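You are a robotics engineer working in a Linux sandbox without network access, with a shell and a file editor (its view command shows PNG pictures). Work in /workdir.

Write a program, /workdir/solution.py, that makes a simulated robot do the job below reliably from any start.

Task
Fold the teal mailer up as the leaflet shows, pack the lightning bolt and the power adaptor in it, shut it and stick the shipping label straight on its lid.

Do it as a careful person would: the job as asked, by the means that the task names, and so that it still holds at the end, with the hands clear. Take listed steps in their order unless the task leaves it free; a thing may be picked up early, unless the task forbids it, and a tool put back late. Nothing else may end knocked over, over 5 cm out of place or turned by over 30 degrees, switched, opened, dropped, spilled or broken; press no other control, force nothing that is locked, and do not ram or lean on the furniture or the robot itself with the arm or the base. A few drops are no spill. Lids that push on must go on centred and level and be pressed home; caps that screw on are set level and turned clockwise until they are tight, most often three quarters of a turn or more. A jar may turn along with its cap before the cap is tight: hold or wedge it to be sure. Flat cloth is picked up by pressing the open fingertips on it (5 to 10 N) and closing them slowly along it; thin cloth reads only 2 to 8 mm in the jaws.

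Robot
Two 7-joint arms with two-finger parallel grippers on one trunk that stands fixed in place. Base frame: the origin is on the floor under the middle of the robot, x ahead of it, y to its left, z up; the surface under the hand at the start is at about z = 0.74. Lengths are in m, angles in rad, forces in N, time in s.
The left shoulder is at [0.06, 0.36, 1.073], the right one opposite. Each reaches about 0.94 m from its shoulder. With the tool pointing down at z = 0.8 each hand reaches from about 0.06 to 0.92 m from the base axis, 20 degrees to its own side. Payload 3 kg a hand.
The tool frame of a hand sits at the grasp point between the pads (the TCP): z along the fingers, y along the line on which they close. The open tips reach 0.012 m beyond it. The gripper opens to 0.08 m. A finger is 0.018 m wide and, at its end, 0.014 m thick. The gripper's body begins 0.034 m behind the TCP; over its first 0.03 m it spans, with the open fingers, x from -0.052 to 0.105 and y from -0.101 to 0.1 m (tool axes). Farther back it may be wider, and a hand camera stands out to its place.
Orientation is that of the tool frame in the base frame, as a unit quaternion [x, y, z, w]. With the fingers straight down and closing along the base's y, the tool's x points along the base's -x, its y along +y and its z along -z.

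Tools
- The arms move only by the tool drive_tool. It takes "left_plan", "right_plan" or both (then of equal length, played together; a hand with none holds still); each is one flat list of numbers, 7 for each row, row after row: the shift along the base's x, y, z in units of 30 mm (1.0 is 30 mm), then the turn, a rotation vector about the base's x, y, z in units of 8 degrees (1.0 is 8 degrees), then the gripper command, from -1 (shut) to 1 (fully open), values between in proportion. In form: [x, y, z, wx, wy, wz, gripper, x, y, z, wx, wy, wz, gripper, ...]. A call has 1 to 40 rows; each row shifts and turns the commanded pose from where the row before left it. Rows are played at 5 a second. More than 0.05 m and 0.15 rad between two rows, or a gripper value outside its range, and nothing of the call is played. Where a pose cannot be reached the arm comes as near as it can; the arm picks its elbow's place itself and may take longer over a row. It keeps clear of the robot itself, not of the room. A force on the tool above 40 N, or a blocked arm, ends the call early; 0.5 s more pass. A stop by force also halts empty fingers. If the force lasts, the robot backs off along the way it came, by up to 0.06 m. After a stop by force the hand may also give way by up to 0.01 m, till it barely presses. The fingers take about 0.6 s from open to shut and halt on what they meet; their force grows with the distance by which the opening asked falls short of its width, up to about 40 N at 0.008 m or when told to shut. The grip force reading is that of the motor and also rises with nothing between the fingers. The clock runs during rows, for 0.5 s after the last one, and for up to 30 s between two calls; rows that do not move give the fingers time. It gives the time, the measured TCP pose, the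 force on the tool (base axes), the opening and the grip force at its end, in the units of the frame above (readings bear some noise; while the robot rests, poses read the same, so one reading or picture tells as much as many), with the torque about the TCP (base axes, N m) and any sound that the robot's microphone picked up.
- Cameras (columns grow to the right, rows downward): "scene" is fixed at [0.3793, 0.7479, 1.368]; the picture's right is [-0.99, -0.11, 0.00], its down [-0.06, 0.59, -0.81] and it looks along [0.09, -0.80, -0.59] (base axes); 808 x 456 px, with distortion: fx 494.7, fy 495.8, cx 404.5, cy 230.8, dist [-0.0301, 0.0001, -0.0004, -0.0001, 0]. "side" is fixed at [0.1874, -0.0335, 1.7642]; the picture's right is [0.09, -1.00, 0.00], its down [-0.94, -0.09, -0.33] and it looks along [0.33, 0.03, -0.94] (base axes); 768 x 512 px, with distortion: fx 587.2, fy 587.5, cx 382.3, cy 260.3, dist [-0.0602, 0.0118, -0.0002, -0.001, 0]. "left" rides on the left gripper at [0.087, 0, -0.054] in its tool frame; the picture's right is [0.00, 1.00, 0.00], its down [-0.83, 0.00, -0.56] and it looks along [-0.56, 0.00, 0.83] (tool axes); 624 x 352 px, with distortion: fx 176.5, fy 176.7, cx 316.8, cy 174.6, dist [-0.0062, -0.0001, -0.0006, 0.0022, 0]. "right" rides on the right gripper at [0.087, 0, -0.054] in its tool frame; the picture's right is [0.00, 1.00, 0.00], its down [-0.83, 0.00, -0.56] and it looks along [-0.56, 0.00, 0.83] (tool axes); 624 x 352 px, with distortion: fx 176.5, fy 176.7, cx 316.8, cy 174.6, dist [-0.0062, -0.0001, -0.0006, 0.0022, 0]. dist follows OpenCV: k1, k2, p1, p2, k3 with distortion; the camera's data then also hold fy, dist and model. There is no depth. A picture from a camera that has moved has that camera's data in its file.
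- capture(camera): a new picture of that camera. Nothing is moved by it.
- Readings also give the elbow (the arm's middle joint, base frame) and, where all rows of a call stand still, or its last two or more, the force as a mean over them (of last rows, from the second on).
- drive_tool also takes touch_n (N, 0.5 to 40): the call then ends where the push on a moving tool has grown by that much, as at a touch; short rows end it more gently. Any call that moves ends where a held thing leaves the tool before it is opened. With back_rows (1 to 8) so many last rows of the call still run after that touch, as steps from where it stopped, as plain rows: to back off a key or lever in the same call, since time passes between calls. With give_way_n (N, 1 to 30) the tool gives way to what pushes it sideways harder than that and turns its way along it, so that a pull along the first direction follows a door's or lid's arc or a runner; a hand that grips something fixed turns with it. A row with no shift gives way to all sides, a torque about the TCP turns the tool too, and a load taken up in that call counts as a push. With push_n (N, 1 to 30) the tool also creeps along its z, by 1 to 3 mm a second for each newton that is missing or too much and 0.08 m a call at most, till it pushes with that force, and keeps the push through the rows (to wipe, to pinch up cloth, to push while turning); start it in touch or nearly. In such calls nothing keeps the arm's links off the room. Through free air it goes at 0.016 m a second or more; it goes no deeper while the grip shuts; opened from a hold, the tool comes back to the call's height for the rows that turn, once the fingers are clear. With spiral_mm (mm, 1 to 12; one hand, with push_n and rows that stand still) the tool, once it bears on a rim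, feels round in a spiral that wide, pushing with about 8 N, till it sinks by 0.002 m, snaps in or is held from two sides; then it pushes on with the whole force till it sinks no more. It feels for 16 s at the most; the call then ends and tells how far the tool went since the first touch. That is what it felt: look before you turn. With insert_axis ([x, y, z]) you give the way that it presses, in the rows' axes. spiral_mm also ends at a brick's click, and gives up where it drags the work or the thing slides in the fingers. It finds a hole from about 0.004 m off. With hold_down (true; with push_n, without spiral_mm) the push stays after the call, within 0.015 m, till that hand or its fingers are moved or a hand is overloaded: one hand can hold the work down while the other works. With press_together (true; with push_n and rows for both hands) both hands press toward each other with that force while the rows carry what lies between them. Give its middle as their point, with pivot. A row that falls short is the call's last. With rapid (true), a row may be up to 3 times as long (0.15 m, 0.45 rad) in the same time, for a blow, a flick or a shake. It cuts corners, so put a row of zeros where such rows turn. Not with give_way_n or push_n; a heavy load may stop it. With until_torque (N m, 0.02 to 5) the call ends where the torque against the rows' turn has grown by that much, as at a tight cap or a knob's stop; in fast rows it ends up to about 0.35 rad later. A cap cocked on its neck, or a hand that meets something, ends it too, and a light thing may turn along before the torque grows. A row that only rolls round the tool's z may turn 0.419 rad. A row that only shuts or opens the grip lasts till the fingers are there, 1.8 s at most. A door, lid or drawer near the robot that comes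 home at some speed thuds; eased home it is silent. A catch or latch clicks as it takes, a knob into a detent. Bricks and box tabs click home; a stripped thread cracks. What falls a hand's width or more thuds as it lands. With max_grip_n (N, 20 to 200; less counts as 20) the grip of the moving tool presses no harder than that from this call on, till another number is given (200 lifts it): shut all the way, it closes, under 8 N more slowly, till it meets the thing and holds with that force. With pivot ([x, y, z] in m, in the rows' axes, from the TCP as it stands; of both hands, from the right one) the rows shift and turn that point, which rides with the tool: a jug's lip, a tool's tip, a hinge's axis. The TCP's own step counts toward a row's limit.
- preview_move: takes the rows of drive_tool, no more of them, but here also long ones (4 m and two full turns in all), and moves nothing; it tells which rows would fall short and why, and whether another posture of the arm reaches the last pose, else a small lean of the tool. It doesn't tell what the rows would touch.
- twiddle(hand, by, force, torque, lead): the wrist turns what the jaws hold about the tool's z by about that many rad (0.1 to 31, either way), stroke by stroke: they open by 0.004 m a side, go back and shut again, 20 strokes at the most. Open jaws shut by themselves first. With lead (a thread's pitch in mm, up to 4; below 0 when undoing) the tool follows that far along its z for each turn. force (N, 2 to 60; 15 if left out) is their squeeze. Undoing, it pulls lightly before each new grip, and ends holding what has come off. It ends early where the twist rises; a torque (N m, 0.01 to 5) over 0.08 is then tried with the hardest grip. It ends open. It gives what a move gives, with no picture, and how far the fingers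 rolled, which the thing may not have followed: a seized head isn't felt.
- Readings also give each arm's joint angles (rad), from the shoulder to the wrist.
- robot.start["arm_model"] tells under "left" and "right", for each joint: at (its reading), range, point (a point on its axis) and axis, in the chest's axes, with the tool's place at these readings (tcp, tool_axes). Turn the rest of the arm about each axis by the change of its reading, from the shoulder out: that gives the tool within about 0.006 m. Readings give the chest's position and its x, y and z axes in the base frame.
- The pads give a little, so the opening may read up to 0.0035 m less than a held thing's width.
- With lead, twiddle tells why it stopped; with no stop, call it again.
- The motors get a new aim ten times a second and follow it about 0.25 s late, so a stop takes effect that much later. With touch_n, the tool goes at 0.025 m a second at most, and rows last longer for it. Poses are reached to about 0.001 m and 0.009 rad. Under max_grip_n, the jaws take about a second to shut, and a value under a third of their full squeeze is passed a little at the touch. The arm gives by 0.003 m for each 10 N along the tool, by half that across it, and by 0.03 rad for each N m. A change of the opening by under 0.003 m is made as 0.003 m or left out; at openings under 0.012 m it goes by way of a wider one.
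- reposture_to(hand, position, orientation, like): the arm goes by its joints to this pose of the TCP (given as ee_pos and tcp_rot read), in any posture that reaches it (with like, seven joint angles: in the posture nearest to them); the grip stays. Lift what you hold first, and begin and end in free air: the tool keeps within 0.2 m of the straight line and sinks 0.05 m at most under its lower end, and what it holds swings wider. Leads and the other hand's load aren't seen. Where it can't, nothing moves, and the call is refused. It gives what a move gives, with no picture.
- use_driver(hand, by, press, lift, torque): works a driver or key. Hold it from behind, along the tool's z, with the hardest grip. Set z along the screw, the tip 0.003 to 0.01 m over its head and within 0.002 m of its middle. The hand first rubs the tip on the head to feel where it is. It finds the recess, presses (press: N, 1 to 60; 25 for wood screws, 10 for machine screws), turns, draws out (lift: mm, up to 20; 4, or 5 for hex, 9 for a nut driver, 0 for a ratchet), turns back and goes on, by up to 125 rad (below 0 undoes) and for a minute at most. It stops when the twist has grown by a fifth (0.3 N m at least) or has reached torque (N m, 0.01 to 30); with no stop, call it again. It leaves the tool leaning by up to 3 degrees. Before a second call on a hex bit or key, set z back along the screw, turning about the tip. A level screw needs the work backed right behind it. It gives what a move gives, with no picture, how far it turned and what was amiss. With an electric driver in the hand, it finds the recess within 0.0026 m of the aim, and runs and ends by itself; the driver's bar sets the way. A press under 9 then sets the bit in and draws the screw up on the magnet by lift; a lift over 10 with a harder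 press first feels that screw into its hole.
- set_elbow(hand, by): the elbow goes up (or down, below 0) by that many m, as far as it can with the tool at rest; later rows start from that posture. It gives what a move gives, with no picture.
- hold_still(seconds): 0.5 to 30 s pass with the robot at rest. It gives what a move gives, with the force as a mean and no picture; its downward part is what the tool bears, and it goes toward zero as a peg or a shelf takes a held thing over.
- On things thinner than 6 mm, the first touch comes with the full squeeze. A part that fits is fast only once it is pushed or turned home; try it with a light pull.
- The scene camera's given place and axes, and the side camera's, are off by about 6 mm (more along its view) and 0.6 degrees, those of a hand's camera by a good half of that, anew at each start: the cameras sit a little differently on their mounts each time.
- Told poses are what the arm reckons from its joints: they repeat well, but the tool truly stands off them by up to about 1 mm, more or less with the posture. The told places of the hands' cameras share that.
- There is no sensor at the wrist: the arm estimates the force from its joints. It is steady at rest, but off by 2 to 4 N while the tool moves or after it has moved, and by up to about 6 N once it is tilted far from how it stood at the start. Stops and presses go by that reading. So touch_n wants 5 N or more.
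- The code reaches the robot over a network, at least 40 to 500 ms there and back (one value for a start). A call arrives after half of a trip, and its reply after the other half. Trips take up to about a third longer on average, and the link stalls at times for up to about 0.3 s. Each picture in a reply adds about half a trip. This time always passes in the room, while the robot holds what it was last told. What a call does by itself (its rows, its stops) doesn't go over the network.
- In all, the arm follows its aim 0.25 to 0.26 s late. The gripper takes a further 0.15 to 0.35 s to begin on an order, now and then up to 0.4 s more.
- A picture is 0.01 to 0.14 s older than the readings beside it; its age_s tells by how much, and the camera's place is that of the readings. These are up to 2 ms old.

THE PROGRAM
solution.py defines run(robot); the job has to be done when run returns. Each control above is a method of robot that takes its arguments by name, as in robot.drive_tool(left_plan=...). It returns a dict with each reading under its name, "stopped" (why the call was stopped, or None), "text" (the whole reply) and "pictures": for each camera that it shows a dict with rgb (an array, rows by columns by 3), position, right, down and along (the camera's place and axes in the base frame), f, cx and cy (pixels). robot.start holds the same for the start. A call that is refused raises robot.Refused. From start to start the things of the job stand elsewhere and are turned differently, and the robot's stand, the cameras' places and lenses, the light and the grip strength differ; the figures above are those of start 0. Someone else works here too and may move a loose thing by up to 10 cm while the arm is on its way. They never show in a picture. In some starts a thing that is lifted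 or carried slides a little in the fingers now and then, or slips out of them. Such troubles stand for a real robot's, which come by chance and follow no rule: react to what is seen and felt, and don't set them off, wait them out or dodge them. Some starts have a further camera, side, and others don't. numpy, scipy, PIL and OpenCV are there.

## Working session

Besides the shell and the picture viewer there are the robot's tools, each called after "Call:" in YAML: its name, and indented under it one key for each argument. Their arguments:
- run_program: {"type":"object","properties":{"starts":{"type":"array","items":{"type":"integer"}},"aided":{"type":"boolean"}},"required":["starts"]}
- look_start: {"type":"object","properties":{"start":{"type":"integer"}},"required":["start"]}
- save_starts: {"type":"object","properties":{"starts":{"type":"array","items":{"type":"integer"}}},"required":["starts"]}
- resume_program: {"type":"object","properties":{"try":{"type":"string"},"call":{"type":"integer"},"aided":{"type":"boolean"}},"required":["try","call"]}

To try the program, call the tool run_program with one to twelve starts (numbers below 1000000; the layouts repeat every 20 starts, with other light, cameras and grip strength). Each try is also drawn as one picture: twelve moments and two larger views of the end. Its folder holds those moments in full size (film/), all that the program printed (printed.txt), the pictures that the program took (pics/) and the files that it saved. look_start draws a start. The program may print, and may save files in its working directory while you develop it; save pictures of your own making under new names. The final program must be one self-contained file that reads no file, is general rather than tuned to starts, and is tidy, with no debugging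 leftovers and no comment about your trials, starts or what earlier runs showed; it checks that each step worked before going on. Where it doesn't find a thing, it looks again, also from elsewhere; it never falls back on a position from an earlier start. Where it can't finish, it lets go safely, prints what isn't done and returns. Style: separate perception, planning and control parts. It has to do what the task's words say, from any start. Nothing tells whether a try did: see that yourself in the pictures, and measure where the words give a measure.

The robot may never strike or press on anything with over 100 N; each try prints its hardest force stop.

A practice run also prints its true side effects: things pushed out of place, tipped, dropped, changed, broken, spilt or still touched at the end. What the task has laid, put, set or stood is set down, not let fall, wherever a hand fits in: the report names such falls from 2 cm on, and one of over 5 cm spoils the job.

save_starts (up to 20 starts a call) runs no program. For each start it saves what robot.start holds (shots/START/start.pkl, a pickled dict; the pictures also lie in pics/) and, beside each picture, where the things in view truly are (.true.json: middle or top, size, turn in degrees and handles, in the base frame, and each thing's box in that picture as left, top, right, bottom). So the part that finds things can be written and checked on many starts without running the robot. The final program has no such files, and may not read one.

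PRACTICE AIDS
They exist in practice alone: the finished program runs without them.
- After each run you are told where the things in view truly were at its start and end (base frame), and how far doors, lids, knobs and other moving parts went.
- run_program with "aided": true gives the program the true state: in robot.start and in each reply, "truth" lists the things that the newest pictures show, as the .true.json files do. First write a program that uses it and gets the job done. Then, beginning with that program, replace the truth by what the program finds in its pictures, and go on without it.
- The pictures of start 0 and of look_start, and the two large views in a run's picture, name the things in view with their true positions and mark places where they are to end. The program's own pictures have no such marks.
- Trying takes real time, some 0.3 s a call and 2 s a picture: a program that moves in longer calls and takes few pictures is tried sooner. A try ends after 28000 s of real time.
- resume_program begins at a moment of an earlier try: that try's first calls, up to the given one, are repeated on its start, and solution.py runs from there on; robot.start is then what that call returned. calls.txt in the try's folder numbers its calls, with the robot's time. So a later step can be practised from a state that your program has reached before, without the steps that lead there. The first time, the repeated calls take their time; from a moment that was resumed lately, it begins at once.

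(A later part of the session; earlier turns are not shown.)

```bash
cd /workdir; ls; wc -l src/*.py; cat b.sh; ls runs | tail -30
```

```text
__pycache__
b.sh
dry.sh
old
p.sh
pics
runs
shots
solution.py
src
start0
tools
view
   77 src/card.py
  179 src/ctl.py
   60 src/dev.py
  133 src/geo.py
  751 src/job.py
    1 src/m1.py
   12 src/main.py
  405 src/plan.py
  311 src/see.py
   13 src/t1.py
 1942 total
#!/bin/bash
# usage: b.sh part...   (concatenates src/part.py into solution.py)
cd /workdir; : > solution.py; for p in "$@"; do cat src/$p.py >> solution.py; done; python3 -m py_compile solution.py && echo built
074_start17
074_start5
074_start9
075_start5
076_start5
077_start5
078_start0
078_start11
078_start13
078_start14
078_start2
078_start7
079_start1
079_start11
079_start2
079_start3
079_start4
079_start6
079_start7
079_start8
080_start0
080_start10
080_start12
080_start13
080_start14
080_start15
080_start16
080_start18
080_start19
080_start5
```

```bash
cd /workdir; cat src/job.py
```

```text
# ======================================================================================
# Control: the job
# ======================================================================================

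# A step is tried until `done` holds. `expect` gives the creases that it should leave.
Step = namedtuple("Step", "name act expect done")
ATTEMPTS = 5
SEEN = 0.55       # the least support for a fit to be trusted
GLIMPSED = 0.35   # the same where the thing is partly hidden


def rolled(name):
    return {f"{name} {part}": 90.0 for part in ("front ear", "back ear", "outer", "top", "inner")}


class Job:
    def __init__(self, robot):
        self.arms = Arms(robot)
        self.eyes = Eyes(robot)
        self.troubles = (Trouble, robot.Refused)
        self.mailer = {"z": TABLE}   # its state, as last seen
        self.places = {}             # the goods and the label
        self.packed = set()
        self.locked = set()          # the sides whose tabs have clicked home
        self.labelled = self.smoothed = False
        self.edge = self.sites = None
        self.attempt = 0

    @property
    def box(self):
        return place_of(self.mailer)

    def crease(self, name):
        return self.mailer.get(name, 0.0)

    # ---- looking

    def overview(self, number=0):
        self.arms.bring({hand: (lookout(side, number), self.arms.joints(hand)) for side, hand in HAND.items()})
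        return self.eyes.views()

    def find(self, name, state, views=None):
        """Searches the whole table for a thing, from one lookout after another."""
        for number in range(3):
            views = views if views and number == 0 else self.overview(number)
            found = discover(SHAPES[name], state, views)
            dbg(self, f'find {name} {number}', est=(name, found))
            if found["support"] > (GLIMPSED if name == MAILER and not self.sites else SEEN):
                return toward_feeder(found, views) if name == LABEL else found
        raise Trouble(f"the {name} is nowhere to be seen")

    def locate(self, item, views=None):
        self.places[item.name] = place_of(self.find(item.name, {"z": TABLE}, views))

    def survey(self):
        """Calibrates the cameras on the flat sheet, finds the things, and chooses where to work."""
        overview = self.overview()
        self.mailer = self.find(MAILER, {"z": TABLE}, overview)
        self.stand_back()
        views = overview + self.eyes.views()
        self.arms.go_both({hand: [watch(side, self.box.origin, 120, 140, 10)] for side, hand in HAND.items()})
        self.mailer = self.eyes.calibrate(self.mailer, views + self.eyes.views())
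        dbg(self, f'calibrated {self.eyes.mounts}', est=(MAILER, self.mailer))
        if self.mailer["support"] < 0.8:
            raise Trouble("the views of the sheet do not agree")
        for item in ITEMS:
            self.locate(item, overview)
        self.places[LABEL] = place_of(self.find(LABEL, {"z": TABLE + FEEDER_HEIGHT}, overview))
        self.edge = table_edge(overview)
        self.sites = choose_sites(self.edge, self.places[LABEL])
        dbg(self, f'edge {self.edge} sites {[site.origin[:2] for site in self.sites]}')

    def watching(self, hand):
        return watch(SIDE[hand], self.box.origin)

    def stand_back(self, left=ELBOW_OUT, right=ELBOW_OUT):
        self.arms.bring({"left": (self.watching("left"), left), "right": (self.watching("right"), right)})

    def look(self, expect=None):
        """Measures the mailer from both sides, and also from the front if its wings are in question."""
        expect = expect or {}
        spreads = {**ON_TABLE, **dict.fromkeys(expect, 20.0)}
        if self.crease("back") > 30:
            spreads = {"front": 3.0, "back": 3.0, "lid": 3.0, "tuck": 8.0, **spreads}
        self.stand_back()
        views = self.eyes.views()
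        if "left wing" in expect or "right wing" in expect:
            views += self.overview()
        guesses = [{**self.mailer, **expect}] + [self.mailer] * bool(expect)
        fit = best_fit(SHAPES[MAILER], guesses, spreads, views)
        dbg(self, 'look', est=(MAILER, fit))
        if fit["support"] < SEEN:
            self.mailer = self.find(MAILER, self.mailer)
            self.stand_back()
            fit = best_fit(SHAPES[MAILER], [self.mailer, {**self.mailer, **expect}], spreads, self.eyes.views())
        self.mailer = {**fit, **{name: angle for side in self.locked for name, angle in rolled(HAND[side]).items()}}

    def has_moved(self, *hands):
        """A quick look at the mailer from where the hands are, which takes note if it is elsewhere."""
        fit = best_fit(SHAPES[MAILER], [self.mailer], ON_TABLE, self.eyes.views(*hands))
        dbg(self, 'confirm', est=(MAILER, fit))
        moved = np.linalg.norm(self.box.local(place_of(fit).origin)) > 12
        if moved:
            self.mailer = fit
        return moved

    def confirm(self):
        """A last look before the hands touch the mailer."""
        if self.has_moved():
            raise Trouble("the mailer has moved")

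    # ---- making room

    def sheet_site(self):
        return room_for_front(self.box, self.places[LABEL], self.edge)

    def in_the_way(self):
        zones = busy_zones(self.sites, self.sheet_site())
        return [item for item in ITEMS if gap(footprint(item, self.places[item.name]), zones) < 4]

    def clear_site(self):
        """Moves those of the goods aside that lie where the hands will need room."""
        for item in self.in_the_way():
            views, zones = self.overview(), busy_zones(self.sites, self.sheet_site()) + [(self.box, SHEET)]
            self.locate(item, views)
            own = [(self.places[item.name], [outskirts(item, 15)])]
            for goal, points in waiting_places(item, zones, self.sites.home):
                if all(gap(point[None], own) == 0 for point in points[~bare(points, views)]):
                    break
            else:
                raise Trouble(f"there is no room for the {item.name}")
            dbg(self, f'{item.name} to {goal.origin} {goal.yaw}')
            goal = handy(item, goal)
            with self.carrying(item, goal):
                self.put_down(item, goal)

    def slide_sheet(self):
        """Slides the flat sheet away from the feeder, under two open fingers. It lags behind them."""
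        arms, frame, shift = self.arms, self.box, self.sheet_site().origin - self.box.origin
        hand = HAND[self.near_side()]
        start = Pose(frame.origin + (TIP + CARD + 1) * UP, attitude(-90 * SIDE[hand]), 80.0)
        arms.go(hand, shifted(start, 110 * UP))
        self.confirm()
        arms.go(hand, shifted(start, 5 * UP))
        if not arms.touch(hand, -11 * UP):
            raise Trouble("the sheet is not under the hand")
        pressing = shifted(arms.told[hand], -1.5 * UP)
        arms.go(hand, 0.5, pressing, 1.5, shifted(pressing, 1.4 * shift))
        dbg(self, 'slid', hand)
        arms.let_up(hand)
        self.mailer.update(zip("xyz", frame.origin + shift))

    # ---- the front and back walls

    def near_side(self):
        """The side whose hand reaches the middle of the mailer best."""
        return 1 if self.box.origin[1] < 130 else -1

    def front_side(self):
        """The side on which the front wall lies."""
        return 1 if cos(self.box.yaw) > -0.05 else -1

    def raise_front(self):
        """One hand holds the sheet down. The other pushes against its front edge and drags that up."""
        arms, frame = self.arms, self.box.mirrored(self.front_side())
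        lifter, holder = HAND[frame.side], HAND[-frame.side]

        def tip():
            return frame.local(arms.measured(lifter).pos) + attitude(-90) @ NAIL

        def felt(hand):
            return (arms.force(hand) @ frame.axes)[1]

        def bite(edge):
            y, z, pull = edge + 2.5, floor - 0.2, 4.0
            paths = {lifter: [15.0, edge_push(frame, edge - 5, 12), edge_push(frame, edge - 5, 4),
                              1.0, edge_push(frame, edge - 5, z), 0.8, edge_push(frame, y, z)],
                     holder: [3.0, sheet_hold(frame, floor + CARD + 1), 1.0, sheet_hold(frame, floor - 6, pull)]}
            for _ in range(6):
                if arms.move(paths, step=0.8):
                    return False, max(edge, tip()[1])
                dbg(self, 'in', lifter, holder)
                if -felt(lifter) > 10.5:
                    break
                y += np.clip((12.5 + felt(lifter)) / 2, 0.8, 3.0)
                pull += np.clip((7 - felt(holder)) / 3, 0, 2)
                paths = {lifter: [edge_push(frame, y, z)], holder: [sheet_hold(frame, floor - 6, pull)]}
            edge = tip()[1] + 1.0
            arc = [edge_push(frame, y + WALL * (1 - cos(angle)), z + WALL * sin(angle)) for angle in range(4, 49, 4)]
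            return not arms.move({lifter: arc}) and -felt(lifter) > 4.5, edge

        edge, floor = -HALF_DEPTH - WALL, 0.0
        ways = {holder: [sheet_hold(frame, 220, -60), sheet_hold(frame, 120, -30)],
                lifter: [edge_push(frame, -125, 220), edge_push(frame, -100, 120)]}
        arms.ready({holder: [self.watching(holder), *ways[holder], sheet_hold(frame, 0)],
                    lifter: [self.watching(lifter), *ways[lifter], edge_push(frame, edge - 5, 0), behind_front(frame, edge, 110)]},
                   self.attempt // 2)
        arms.go_both(ways)
        self.confirm()
        if self.crease("front") < 12:
            arms.go_both({holder: [sheet_hold(frame, 20, -30)], lifter: [edge_push(frame, -90, 7)]})
            if not arms.touch(lifter, -9 * UP):
                raise Trouble("the sheet is not under the hand")
            floor = tip()[2] - CARD
            arms.go(lifter, edge_push(frame, -90, 12), edge_push(frame, edge - 5, 12))
            arms.go(holder, sheet_hold(frame, 8))
            for _ in range(6):
                lifted, edge = bite(edge)
                dbg(self, 'top', lifter, holder)
                arms.go(lifter, edge_push(frame, edge - 5, tip()[2] + 2), step=15)
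                if lifted:
                    break
                arms.let_up(holder, 12)
            else:
                raise Trouble("the front edge does not come up")
        else:
            arms.go_both({holder: [sheet_hold(frame, 8), 2.0, sheet_hold(frame, -3)], lifter: [edge_push(frame, edge - 10, 60)]})
        arms.go(lifter, edge_push(frame, edge - 5, 7), *[behind_front(frame, edge, angle) for angle in range(20, 111, 5)], step=15)
        arms.wait(3)
        dbg(self, 'over', lifter, holder)
        arms.go(lifter, *[behind_front(frame, edge, angle) for angle in range(100, 54, -10)])
        arms.go_both({lifter: [shifted(arms.told[lifter], frame.axes @ (0, -10, 90)), edge_push(frame, -125, 220)],
                      holder: [sheet_hold(frame, 10), sheet_hold(frame, 140), sheet_hold(frame, 230, -60)]})

    def plan_carry(self):
        """The hand, grasp and first posture with the most ease to carry the sheet to its site."""
        options, wall = [], self.crease("front")
        for side, hand in HAND.items():
            frame = self.box.mirrored(side)
            hanging = Place((450, 20, TABLE + CARRY), -90, side, SLOPE)
            for cost, grasp in ((0, (60, 0)), (0.04, (60, 180)), (0.08, (-30, 0)), (0.12, (-30, 180))):
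                path = [shifted(wall_pinch(frame, grasp, wall, 40, 130), 160 * UP), *carry_path(frame, grasp, wall, hanging)]
                joints, ease = self.arms.reach[hand].follow(path[::-1], ELBOW_WIDE - np.radians([0] * 6 + [grasp[1]]))
                options.append((min(ease, 0.2) - cost - 0.03 * (side != self.front_side()), frame, grasp, hanging, path, joints))
        return sorted(options, key=lambda option: -option[0])[self.attempt // 2][1:]

    def begin_back(self):
        """Carries the sheet to its site, and bends its back crease while it hangs in the air."""
        arms, wall = self.arms, self.crease("front")
        frame, grasp, hanging, path, joints = self.plan_carry()
        carrier, bender = HAND[frame.side], HAND[-frame.side]
        dbg(self, f'carry {carrier} {grasp} {joints}')
        arms.bring({bender: (aside(-frame.side, hanging.origin), ELBOW_UP)})
        arms.bring({carrier: (path[0], joints)}, 0.1)
        arms.go(carrier, wall_pinch(frame, grasp, wall, 40, 130))
        self.confirm()
        arms.go(carrier, wall_pinch(frame, grasp, wall, 40))
        arms.pinch(carrier, "the front wall")
        try:
            arms.go(carrier, 8.0, path[2], 20.0, *path[3:], turn=4)
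            dbg(self, 'carried', carrier)
            arms.swing_elbow(carrier, ELBOW_WIDE)
            dbg(self, 'swung', carrier)
            self.bend_back(hanging.mirrored(-frame.side))
        finally:
            self.lay_down(self.sites.laying.mirrored(frame.side), grasp)

    def bend_back(self, frame):
        arms, hand = self.arms, HAND[frame.side]
        arms.go(hand, shifted(wing_pinch(frame, 0, 80, 130), 100 * UP))
        guess = {**self.mailer, **state_of(frame), "front": HANGING, "back": 0.0}
        fit = best_fit(SHAPES[MAILER], [guess], {**ON_TABLE, "z": 20.0, "pitch": 6.0, "roll": 6.0, "back": 5.0}, self.eyes.views(hand))
        dbg(self, f'hanging {place_of(fit).origin - frame.origin} {np.array([fit[k] for k in ("yaw", "pitch", "roll", "back")])} {fit["support"]:.2f}', hand, est=(MAILER, fit))
        if fit["support"] < SEEN:
            raise Trouble("the sheet does not hang as it should")
        frame = place_of(fit).mirrored(frame.side)
        arms.go(hand, shifted(wing_pinch(frame, 0, 80, 70), 30 * UP), wing_pinch(frame, 0, 80, 45), 15.0, wing_pinch(frame, 0, 80))
        arms.pinch(hand, "the lid's wing")
        arms.go(hand, *[wing_pinch(frame, angle, 0) for angle in range(5, 126, 5)])
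        arms.wait(3)
        dbg(self, '125', 'left', 'right')
        arms.go(hand, *[wing_pinch(frame, angle, 0) for angle in range(120, 64, -5)])

    def lay_down(self, site, grasp):
        """Lays the hanging sheet on the table, once the other hand is out of the way."""
        arms, carrier, bender = self.arms, HAND[site.side], HAND[-site.side]
        arms.grip(bender, 50)
        clear = backed(arms.told[bender], 60)
        arms.move({bender: [clear, shifted(backed(clear, 60), 40 * UP), aside(-site.side, site.origin)]})
        if arms.measured(carrier).width > 1.5:
            low, down = shifted(wall_pinch(site, grasp, 55, 0), (max(0, 450 - site.origin[0]), 0, 30)), wall_pinch(site, grasp, 68, 0)
            arms.move({carrier: [20.0, shifted(low, 140 * UP), low, 8.0, shifted(wall_pinch(site, grasp, 55, 0), 25 * UP)]})
            for _ in range(3):
                arms.move({carrier: [shifted(down, UP)] * 4}, step=8.0)
                arms.let_go(carrier, 60, 6 * down.rot[:, 2])
                guesses = [{**self.mailer, **state_of(site), "back": back} for back in (57.0, 0.0)]
                fit = best_fit(SHAPES[MAILER], guesses, ON_TABLE, self.eyes.views())
                dbg(self, 'released', est=(MAILER, fit))
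< truncated lines 290-476 >
...arms.go(hand, item_grasp(item, place, height + 16, 0), step=12)
        arms.move({hand: [item_grasp(item, place, height, 0)]}, step=4, touch_n=7)
        dbg(self, 'low', hand)
        arms.grip(hand, item.width + 7)
        arms.go(hand, item_grasp(item, place, 30, item.width + 7), over_item(item, place, 80, item.width + 7), step=20)

    def put_down(self, item, place):
        self.arms.go("left", over_item(item, place, 130, 0), item_grasp(item, place, 30, 0))
        self.release(item, place, item.grip_z + 0.5)
        self.places[item.name] = place

    def slid(self, item, place):
        """How far the held item has slid from `place`, where it would be had it stayed put in the jaws."""
        fit = best_fit(SHAPES[item.name], [state_of(place)], {"x": 8.0, "y": 8.0, "z": 4.0, "yaw": 3.0}, self.eyes.views("left"))
        dbg(self, f'held {place_of(fit).origin - place.origin}', 'left', est=(item.name, fit))
        if not self.holds(item):
            raise Trouble(f"the {item.name} has slipped out")
        return place_of(fit).origin - place.origin if fit["support"] > GLIMPSED else np.zeros(3)

    def spot(self, item):
        return Place(self.box.point((*item.spot, 0)), self.box.yaw + item.turn)

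    def inside(self, place):
        return gap(place.origin[None], [(self.box, INSIDE)]) == 0

    def pack(self, item):
        arms, hand = self.arms, "left"

        def above(x, y, z, width=0):
            return shifted(item_grasp(item, self.spot(item), z, width), self.box.axes @ (x, y, 0))

        self.locate(item)
        if not self.inside(self.places[item.name]):
            self.stand_back()
            with self.carrying(item, self.spot(item)):
                arms.go(hand, above(-230, -70, 130))
                self.has_moved("right")
                arms.go(hand, above(0, -50, 130), 20.0, above(0, -25, 90), above(0, 0, 85))
                spot = self.spot(item)
                slid = self.slid(item, Place(spot.origin + (85 - item.grip_z) * UP, spot.yaw))
                goal = Place(spot.origin - (*slid[:2], 0), spot.yaw)
                arms.go(hand, item_grasp(item, goal, 80, 0))
                self.release(item, goal, 24.5)
            arms.go(hand, above(0, -25, 110, 70))
            fit = best_fit(SHAPES[item.name], [{**state_of(spot), "z": TABLE + CARD}], ON_TABLE, self.eyes.views(hand))
            dbg(self, 'packed', hand, est=(item.name, fit))
            arms.go(hand, above(0, -50, 130, 70), above(-230, -70, 130, 70))
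            if fit["support"] < 0.3 or not self.inside(place_of(fit)):
                raise Trouble(f"the {item.name} is not seen in the box")
        self.packed.add(item)

    # ---- shutting

    def hold_rim(self, frame):
        """Sets the hand opposite the frame's side just over the front wall's top edge."""
        holder = HAND[-frame.side]
        self.arms.go(holder, shifted(rim_press(frame, 100, 170), frame.axes @ (0, -20, 0)), rim_press(frame, 40))
        self.confirm()
        self.arms.go(holder, rim_press(frame, 4), step=10)

    def leave_rim(self, frame):
        holder = HAND[-frame.side]
        self.arms.let_up(holder, 11)
        self.arms.go(holder, rim_press(frame, 40), rim_press(frame, 70, 170))

    def crease_tuck(self):
        arms, frame, hand, holder = self.arms, self.box.mirrored(-1), "left", "right"
        first = self.crease("tuck")
        self.stand_back(left=ELBOW_UP)
        self.hold_rim(frame)
        arms.go(hand, shifted(tuck_pinch(frame, first, 60, 130), 40 * UP), tuck_pinch(frame, first, 60, 40), 15.0, tuck_pinch(frame, first, 60))
        arms.pinch(hand, "the tuck flap")
        arms.hold_down(holder, 22)
        arms.go(hand, *[tuck_pinch(frame, tuck, 0) for tuck in np.linspace(first, 125, 27)[1:]])
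        arms.wait(3)
        dbg(self, 'tuck', hand, holder)
        arms.go(hand, *[tuck_pinch(frame, tuck, 0) for tuck in range(120, 69, -5)])
        arms.grip(hand, 30)
        arms.go(hand, 10.0, tuck_pinch(frame, 70, 30, 40), 45.0, shifted(tuck_pinch(frame, 20, 30, 150), 40 * UP))
        self.leave_rim(frame)

    def crease_wing(self, side):
        arms, frame, hand, holder = self.arms, self.box.mirrored(side), HAND[side], HAND[-side]
        first = max(0.0, self.crease(hand + " wing"))
        around = wing_grasp(frame, first, -first, 60, back_off=28.5)
        self.hold_rim(frame)
        arms.go(hand, shifted(around, frame.axes @ (110, 0, 60)), 20.0, around)
        arms.pinch(hand, "the lid's wing")
        arms.hold_down(holder, 22)
        arms.go(hand, *[wing_grasp(frame, angle, -angle, 0) for angle in np.linspace(first, 60, 13)[1:]])
        arms.wait(3)
        keys = (60, -58, 10), (64, -52, 20), (70, -44, 32), (78, -36, 42), (86, -28, 46), (98, -20, 46)
        arms.go(hand, *[wing_grasp(frame, *key) for key in keys], turn=4, loose=True)
        arms.swing_elbow(hand, ELBOW_OUT)   # or the wrist may flip over on the way out
        arms.wait(2)
        dbg(self, 'wing', hand, holder)
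        away = wing_grasp(frame, 45, 0, 70)
        arms.go(hand, 10.0, wing_grasp(frame, 80, -10, 50), away, 45.0, shifted(away, frame.axes @ (130, 0, 60)), loose=True)
        self.leave_rim(frame)

    def overfold_wings(self):
        """Folds both wings flat against the lid at once, so that they spring back to about square."""
        frames = {hand: self.box.mirrored(side) for side, hand in HAND.items()}

        def both(path, **options):
            self.arms.go_both({hand: path(frame) for hand, frame in frames.items()}, **options)

        self.stand_back()
        both(lambda f: [shifted(wing_cage(f, 200, 28, 10), 40 * UP), wing_cage(f, 160, 28, 10)])
        self.confirm()
        both(lambda f: [wing_cage(f, 130, 28, 10), 6.0, wing_cage(f, 76, 28, 10)])
        both(lambda f: [wing_cage(f, *key) for key in ((64, 26), (58, 16), (57, 11), (57, 11))], step=2, loose=True)
        self.arms.wait(3)
        dbg(self, 'flat', 'left', 'right')
        both(lambda f: [2.0, wing_cage(f, 60, 31), wing_cage(f, 76, 31, 4), 6.0, wing_cage(f, 110, 31, 10),
                        45.0, shifted(wing_cage(f, 200, 31, 10), 60 * UP)], loose=True)

    def shut_lid(self):
        arms, box = self.arms, self.box.mirrored(self.near_side())
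        hand = HAND[box.side]
        self.stand_back()
        arms.go(HAND[-box.side], watch(-box.side, box.origin, 305))
        ready = corner_grasp(box, 0, 10)
        arms.go(hand, shifted(ready, box.axes @ (190, 20, 90)), shifted(ready, box.axes @ (0, 20, 50)))
        self.confirm()
        arms.go(hand, 15.0, ready, corner_grasp(box, 0))
        arms.go(hand, *[corner_grasp(box, stage) for stage in np.arange(0.25, 8.1, 0.25)], loose=True)
        dbg(self, 'tucked', hand)
        keys = (163, -6, 68), (169, -2, 68), (175, 3, 80), (182, 6, 80)
        arms.go(hand, *[lid_push(box, *key) for key in keys], step=2, turn=2, loose=True)
        dbg(self, 'down', hand)
        arms.go(hand, shifted(lid_push(box, *keys[-1]), 25 * UP), box.pose((0, -35, TOP_Z + 25), 0), 4.0, box.pose((0, -35, TOP_Z + 4), 0))
        arms.press(hand, 10, 10)
        dbg(self, 'pressed', hand)
        arms.let_up(hand, 30)

    # ---- labelling

    def see_label(self, guess, spreads, *hands):
        fit = best_fit(SHAPES[LABEL], [state_of(guess)], spreads, self.eyes.views(*hands))
        dbg(self, f'label {guess.local(place_of(fit).origin)} {np.array([fit[k] for k in ("yaw", "pitch", "roll")])}', est=(LABEL, fit))
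        return place_of(fit) if fit["support"] > SEEN else None

    def label_spot(self):
        return Place(self.box.point((23, 0, TOP_Z + MID)), self.box.yaw)

    def approach_label(self):
        """Brings the right hand before the label's free end, and returns the heading that it will hold it with."""
        arms, hand, spot, options = self.arms, "right", self.label_spot(), []
        for cost, heading in ((0, 0), (0.05, 180)):
            path = sum(label_ways(self.places[LABEL], spot, heading), [])
            options += [(rating - cost, heading, path[0], joints) for rating, joints in arms.reach[hand].postures(path, arms.joints(hand), 60)]
        _, heading, first, joints = sorted(options, key=lambda option: -option[0])[self.attempt // 2]
        dbg(self, f'label heading {heading} {_:.2f} {joints}')
        arms.bring({"left": (watch(-1, self.box.origin, 230), ELBOW_OUT), hand: (first, joints)})
        for number in (1, 2):
            arms.go(hand, label_ways(self.places[LABEL], spot, heading).looking[number])
            seen = self.see_label(self.places[LABEL], ON_TABLE, hand)
            if seen is None:
                self.places[LABEL] = place_of(self.find(LABEL, {"z": TABLE + FEEDER_HEIGHT}))
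                raise Trouble("the label is not where it was")
            self.places[LABEL] = seen
        return heading

    def take_label(self):
        """Peels the label off its feeder, and returns the heading that it is held with."""
        arms, hand, heading = self.arms, "right", self.approach_label()
        ways = label_ways(self.places[LABEL], self.label_spot(), heading)
        arms.go(hand, *ways.lifting, step=5.0)
        dbg(self, 'at label', hand)
        for _ in range(2):
            if arms.grip(hand, 0) < 2.5:
                break
            dbg(self, 'TROUBLE crumpled', hand)
            arms.grip(hand, 14)
            arms.move({hand: [shifted(backed(arms.told[hand], 3), 2 * UP)]}, loose=True)
        dbg(self, 'pinched', hand)
        arms.grip(hand, 0)
        arms.move({hand: ways.peeling}, step=5.0, loose=True)
        if self.see_label(self.places[LABEL], {"x": 3.0, "y": 3.0, "yaw": 2.0}, hand) is not None:
            raise Trouble("the label is still on its feeder")
        return heading

    def stick_label(self):
        """Lays the label on from its far end. The left hand pins it, or the glue would hold it to a finger."""
        arms, hand, helper = self.arms, "right", "left"
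        heading = self.take_label()
        self.has_moved(helper)
        spot = Place(self.label_spot().point((0, -3, 0)), self.box.yaw)
        ways = label_ways(self.places[LABEL], spot, heading)
        arms.move({hand: ways.over[:1]}, loose=True)
        held = Place(ways.over[0].pos + (TIP + 30) * ways.over[0].rot[:, 2], spot.yaw, pitch=-44)
        dbg(self, f'HELD {self.see_label(held, {"x": 8.0, "y": 8.0, "z": 8.0, "yaw": 6.0, "pitch": 8.0, "roll": 3.0}, helper) and 1} {held.local(np.array(TRUTH[LABEL]["centre"]) * 1000) if TRUTH else 0} {TRUTH.get(LABEL, {}).get("tilt")} {TRUTH.get(LABEL, {}).get("yaw")}', hand)
        arms.move({hand: [10.0, ways.over[1], 2.0, *ways.laying]}, loose=True)
        dbg(self, 'laid', hand)
        arms.go(helper, label_dab(spot, -100, 60, 160), label_dab(spot, 0, 45, 60), 10.0, label_dab(spot, 0, 38, 4))
        arms.hold_down(helper, 10)
        dbg(self, 'pinned', hand, helper)
        self.labelled = True
        arms.go(hand, *ways.leaving[:-1], 30.0, ways.leaving[-1], step=2, loose=True)
        arms.let_up(helper, 12)
        arms.go(helper, label_dab(spot, 0, 45, 60), label_dab(spot, -100, 60, 160))
        arms.go(hand, spot.pose((170, -40, 150), heading, (0, -15)))

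    def smooth_label(self):
        """Presses the label on all over."""
        arms, hand, spot = self.arms, HAND[self.near_side()], self.label_spot()
        spot = self.see_label(spot, ON_TABLE)
        if spot is None:
            raise Trouble("the label is not seen on the lid")
        spot = spot.mirrored(SIDE[hand])
        arms.go_both({HAND[-spot.side]: [watch(-spot.side, spot.origin, 305)], hand: [spot.pose((0, 34, 60), 0)]})
        for y in (32, 11, -11, -32):
            for x in (-16, 16):
                arms.go(hand, spot.pose((x, y, 8), 0), 3.0, spot.pose((x, y, 1), 0))
                arms.press(hand, 8, 6)
                dbg(self, 'dab', hand)
                arms.let_up(hand, 12)
        self.smoothed = True

    # ---- the whole

    def steps(self):
        def reached(**least):
            return lambda: all(self.crease(name.replace("_", " ")) >= angle for name, angle in least.items())

        def side(number, *sites):
            name = HAND[number]
            return Step(f"rolling the {name} side", lambda: self.make_side(number, *(getattr(self.sites, site) for site in sites)),
                        {**rolled(name), "front": 88.0, "back": 88.0},
                        lambda: number in self.locked and self.crease(name + " outer") > 75)

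        def packing(item):
            return Step(f"packing the {item.name}", lambda: self.pack(item), {}, lambda: item in self.packed)

        def wing(number):
            name = HAND[number] + " wing"
            return Step(f"creasing the {name}", lambda: self.crease_wing(number), {name: 54.0}, lambda: self.crease(name) > 40)

        return [
            Step("finding the things", self.survey, None, lambda: self.sites),
            Step("making room", self.clear_site, {}, lambda: not self.in_the_way()),
            Step("sliding the sheet clear", self.slide_sheet, {}, lambda: np.linalg.norm(self.sheet_site().origin - self.box.origin) < 15),
            Step("raising the front wall", self.raise_front, {"front": 60.0}, reached(front=45)),
            Step("raising the back wall", self.begin_back, {"back": 57.0, "front": 60.0}, reached(back=45)),
            Step("standing the walls up", self.overfold_walls, {"front": 82.0, "back": 79.0}, reached(front=75, back=73)),
            side(-1, "left", "left"), side(1, "right", "home"), packing(BOLT), packing(ADAPTOR),
            Step("creasing the tuck flap", self.crease_tuck, {"tuck": 67.0}, reached(tuck=55)),
            wing(-1), wing(1),
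            Step("squaring the wings", self.overfold_wings, {"left wing": 92.0, "right wing": 92.0}, reached(left_wing=80, right_wing=80)),
            Step("shutting the lid", self.shut_lid, {"lid": 90.0, "tuck": 89.0}, reached(lid=78)),
            Step("laying the label on", self.stick_label, {}, lambda: self.labelled),
            Step("pressing the label on", self.smooth_label, {}, lambda: self.smoothed),
        ]

    def guarded(self, name, act):
        """Tells whether an action ran through. If it did not, the hands let go."""
        try:
            act()
            return True
        except self.troubles as trouble:
            print(f"Trouble in {name}: {trouble}")
            dbg(self, f'TROUBLE {trouble}', 'left', 'right')
            self.arms.withdraw()
            return False

    def perform(self, step):
        """Tries a step until it is seen to be done, and tells whether it is."""
        for self.attempt in range(ATTEMPTS):
            if step.done():
                return True
            dbg(self, f'==== {step.name} {self.attempt}')
            self.guarded(step.name, step.act)
            if step.expect is not None and not any(self.guarded("looking", lambda: self.look(step.expect)) for _ in range(2)):
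                return False
        return step.done()
```

```bash
cd /workdir; sed -n 286,480p src/job.py
```

```text
                arms.let_go(carrier, 60, 6 * down.rot[:, 2])
                guesses = [{**self.mailer, **state_of(site), "back": back} for back in (57.0, 0.0)]
                fit = best_fit(SHAPES[MAILER], guesses, ON_TABLE, self.eyes.views())
                dbg(self, 'released', est=(MAILER, fit))
                if site.local(place_of(fit).origin)[1] < 16:
                    break
            self.mailer.update(state_of(site))
        arms.grip(carrier, 60)
        arms.go(carrier, 12.0, backed(arms.told[carrier], 60), 45.0, wall_pinch(site, grasp, 88, 60, 220))
        dbg(self, 'laid', carrier, bender)

    def overfold_walls(self):
        """Bends the back and front walls far inward and dwells there, so that they spring back to about upright."""
        arms, frame, other = self.arms, self.box, self.box.mirrored(-1)
        pusher, holder = "right", "left"
        clear = HALF_DEPTH + 229 * cos(min(self.crease("back"), 80)) + 65

        def push(way):
            arms.go(pusher, *[wall_push(frame, way, angle) for angle in range(90, 141, 5)],
                    2.0, wall_push(frame, way, 145), wall_push(frame, way, 148.5), step=12)
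            arms.wait(3)
            dbg(self, 'over', 'left', 'right')
            arms.go(pusher, *[wall_push(frame, way, angle) for angle in range(140, 89, -10)])

        arms.go_both({holder: [flap_hold(other, 150)], pusher: [rear(frame, 190, clear, 260, 0)]})
        self.confirm()
        arms.go(holder, flap_hold(other, 8), 2.0, flap_hold(other, CARD + 1))
        arms.hold_down(holder)
        arms.go(pusher, rear(frame, 50, clear, 150, 0), rear(frame, 40, clear - 15, 80, 5), rear(frame, 30, 170, 55, 18),
                12.0, rear(frame, 30, 110, 50, 28), rear(frame, 30, 80, 50, 30))
        push(1)
        arms.go(pusher, rear(frame, 30, 115, 55, 25), rear(frame, 30, 165, 110, 0), rear(frame, 60, 160, 270, 0),
                frame.pose((120, 0, 270), 0), frame.pose((60, -110, 230), -90), frame.pose((30, -110, 120), -90),
                frame.pose((30, -110, 46), -90))
        push(-1)
        arms.go(pusher, frame.pose((30, -110, 46), -90), frame.pose((30, -120, 140), -90), frame.pose((150, -80, 260), -45))
        arms.let_up(holder)

    # ---- the sides

    def take_front_wall(self, frame):
        arms, holder, there = self.arms, HAND[-frame.side], wall_hold(frame, 36)
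        arms.go(holder, shifted(backed(there, 90), frame.axes @ (-60, 0, 60)), shifted(backed(there, 90), frame.axes @ (0, -10, 0)))
        self.confirm()
        arms.go(holder, 20.0, backed(there, 35), there)
        arms.pinch(holder, "the front wall")
        dbg(self, 'holding', holder)

    def drag(self, site, side):
        """Draws the box to a site by its front wall, which the hand opposite `side` holds."""
        frame, goal = self.box.mirrored(side), site.mirrored(side)
        self.arms.go_both({HAND[side]: [watch(side, site.origin, 230)], HAND[-side]: [wall_hold(frame, 0)]})
        self.arms.go(HAND[-side], wall_hold(goal, 0), step=12, turn=3)
        self.mailer.update(state_of(site))
        return goal

    def leave_front_wall(self, frame):
        arms, holder = self.arms, HAND[-frame.side]
        arms.let_go(holder, 30, -4 * UP)
        there = arms.told[holder]
        arms.go(holder, backed(there, 45), shifted(there, frame.axes @ (-60, -20, 90)), shifted(there, frame.axes @ (-150, 10, 170)))

    def fold_ears(self, frame, fixed):
        """Turns one side's ears in. The walls are `fixed` once the other side is rolled."""
        arms, hand = self.arms, HAND[frame.side]
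        out = frame.axes @ (1, 0, 0)

        def front(angle):
            return ear_push(frame, -1, angle, 0, (0, 0), 88 if fixed else HELD)

        def back(angle):
            return back_ear_push(frame, angle, fixed)

        arms.go(hand, shifted(front(-18), 90 * UP + 40 * out), shifted(front(-18), 50 * UP), front(-18),
                15.0, *map(front, range(-10, 147, 12)))
        arms.wait(3)
        dbg(self, 'dwell', hand)
        start = shifted(back(0), frame.axes @ (3, 14, 0))
        arms.go(hand, *map(front, range(130, 69, -20)), frame.pose((175, -60, 110), 0, width=80),
                shifted(start, 50 * out + 50 * UP), shifted(start, 25 * out), start, 15.0, *map(back, range(0, 151, 10)))
        arms.wait(3)
        dbg(self, 'dwell', hand)
        arms.go(hand, *map(back, range(135, 74, -15)), shifted(back(75), 40 * UP + 10 * out))
        if fixed:
            arms.go(hand, frame.pose((220, -20, 130), -90))
            return
        arms.go(hand, back_ear_pinch(frame, 68, 40, 45), back_ear_pinch(frame, 68, 40))
        arms.pinch(hand, "the back ear")
        arms.go(hand, *[back_ear_pinch(frame, wall, 0) for wall in range(72, 97, 3)])
        arms.grip(hand, 30)
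        arms.go(hand, back_ear_pinch(frame, 86, 30), back_ear_pinch(frame, 86, 30, 50),
                shifted(back_ear_pinch(frame, 80, 0, 70), 120 * out))

    def check_ears(self, frame):
        hand = HAND[frame.side]
        self.arms.go(hand, ramp(frame, 270, 140, 0, 35))
        view, = self.eyes.views(hand)
        dbg(self, f'ears {[view.shows("teal", unfolded_ear(frame, way)).mean().round(1) for way in (-1, 1)]}', hand)
        if any(view.shows("teal", unfolded_ear(frame, way)).mean() > 0.7 for way in (-1, 1)):
            raise Trouble("an ear has not stayed in")

    def roll_side(self, frame, fixed):
        """Tips the box to get under a side flap, rolls that over the ears and presses its tabs home."""
        arms, worker, holder = self.arms, HAND[frame.side], HAND[-frame.side]
        tipping = [wall_hold(frame, 0, roll, 95 if fixed else 141) for roll in np.linspace(0, 20 if fixed else 17, 7)]
        arms.go(worker, ramp(frame, 270, 140, 0, 35))
        arms.go(holder, *tipping)
        arms.go(worker, ramp(frame, 240, 60, 0, 35), ramp(frame, 190, 48, 0, 35), step=20)
        arms.go(holder, *tipping[::-1])
        raising = (175, 70, 0, 33), (160, 91, -30, 30), (139, 103, -70, 25), (119, 106, -90, 25), (97, 99, -90, 30)
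        arms.go(worker, *[ramp(frame, *key) for key in raising], step=10)
        dbg(self, 'raised', worker)
        rolling = ((161, 62, 30, 60), (161, 62, 30, 60), (142, 48, 35, 60), (133, 38, 35, 60), (112, 48, 26, 48),
                   (94, 50, 16, 46), (94, 32, 12, 40), (94, 27, 8, 26), (95, 27, 4, 17))
        ready = astride(frame, 97, 24.5, 0, 15)
        arms.go(worker, *[astride(frame, *key) for key in rolling], ready, ready, step=5, loose=True)
        dbg(self, 'rolled', worker)
        arms.clicks = 0
        for width in (8.4, 8.0, 8.8, 7.6, 8.4, 9.2) * 2:
            arms.press(worker, 22, 18, width)
            dbg(self, f'press {width}', worker)
            arms.press(worker, 22, 8, 15)
            dbg(self, 'open', worker)
            if arms.clicks:
                break
            arms.let_up(worker, 11)
            arms.go(worker, ready, step=2, loose=True)
        arms.press(worker, 27, 8, 22)
        arms.let_up(worker, 20)
        if arms.clicks:
            self.locked.add(frame.side)
        arms.go(worker, astride(frame, 105, 110, 0, 30), astride(frame, 200, 180, 0, 30))

    def make_side(self, side, site, then):
        worker, fixed = HAND[side], -side in self.locked
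        path = [self.watching(worker), watch(side, site.origin, 230), *side_extremes(site.mirrored(side), fixed)]
        self.arms.ready({worker: path}, self.attempt // 2, 85)
        self.take_front_wall(self.box.mirrored(side))
        frame = self.drag(site, side)
        if self.crease(worker + " outer") < 20:
            self.fold_ears(frame, fixed)
            self.check_ears(frame)
        self.roll_side(frame, fixed)
        self.leave_front_wall(self.drag(then, side))

    # ---- packing

    def holds(self, item):
        return abs(self.arms.measured("left").width - item.width) < 6

    def pick(self, item, goal):
        """Picks an item up with the left hand, in a posture that also suits the goal."""
        arms, hand = self.arms, "left"
        place = handy(item, self.places[item.name])
        arms.ready({hand: [watch(-1, self.sites.home.origin), over_item(item, place, 160, 70), item_grasp(item, place, 30, 70),
                           over_item(item, goal, 130, 0), item_grasp(item, goal, 6, 0)]}, self.attempt // 2)
        arms.go(hand, over_item(item, place, 160, 70))
        for height in (110, 40, 40, 40):
            arms.go(hand, over_item(item, place, height, 70))
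            fit = best_fit(SHAPES[item.name], [state_of(place)], ON_TABLE, self.eyes.views(hand))
            dbg(self, f'hover {height}', est=(item.name, fit))
            if fit["support"] < GLIMPSED:
                raise Trouble(f"the {item.name} is not where it was")
            shift = np.linalg.norm(place_of(fit).origin - place.origin)
            self.places[item.name] = place = handy(item, place_of(fit))
            if height == 40 and shift < 6:
                break
        arms.go(hand, over_item(item, place, 40, 70), 15.0, item_grasp(item, place, 30, 70), item_grasp(item, place, item.grip_z, 70))
        arms.grip(hand, 0)
        dbg(self, 'gripped', hand)
        if not self.holds(item):
            raise Trouble(f"the {item.name} is not between the jaws")

    @contextmanager
    def carrying(self, item, goal):
        """Picks an item up, and sets it back down if what follows goes wrong."""
        self.pick(item, goal)
        place = self.places[item.name]
        try:
            self.arms.go("left", 20.0, item_grasp(item, place, 30, 0), 45.0, over_item(item, place, 130, 0))
            yield
        except self.troubles:
            if self.holds(item) and self.arms.told["left"].width == 0:
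                self.arms.move({"left": [raised(self.arms.told["left"], TABLE + 140)]})
                self.put_down(item, place)
            raise

    def release(self, item, place, height):
        """Lowers the held item until the fingertips are at a height or it stands, and lets go."""
        arms, hand = self.arms, "left"
        arms.go(hand, item_grasp(item, place, height + 16, 0), step=12)
        arms.move({hand: [item_grasp(item, place, height, 0)]}, step=4, touch_n=7)
        dbg(self, 'low', hand)
        arms.grip(hand, item.width + 7)
        arms.go(hand, item_grasp(item, place, 30, item.width + 7), over_item(item, place, 80, item.width + 7), step=20)
```

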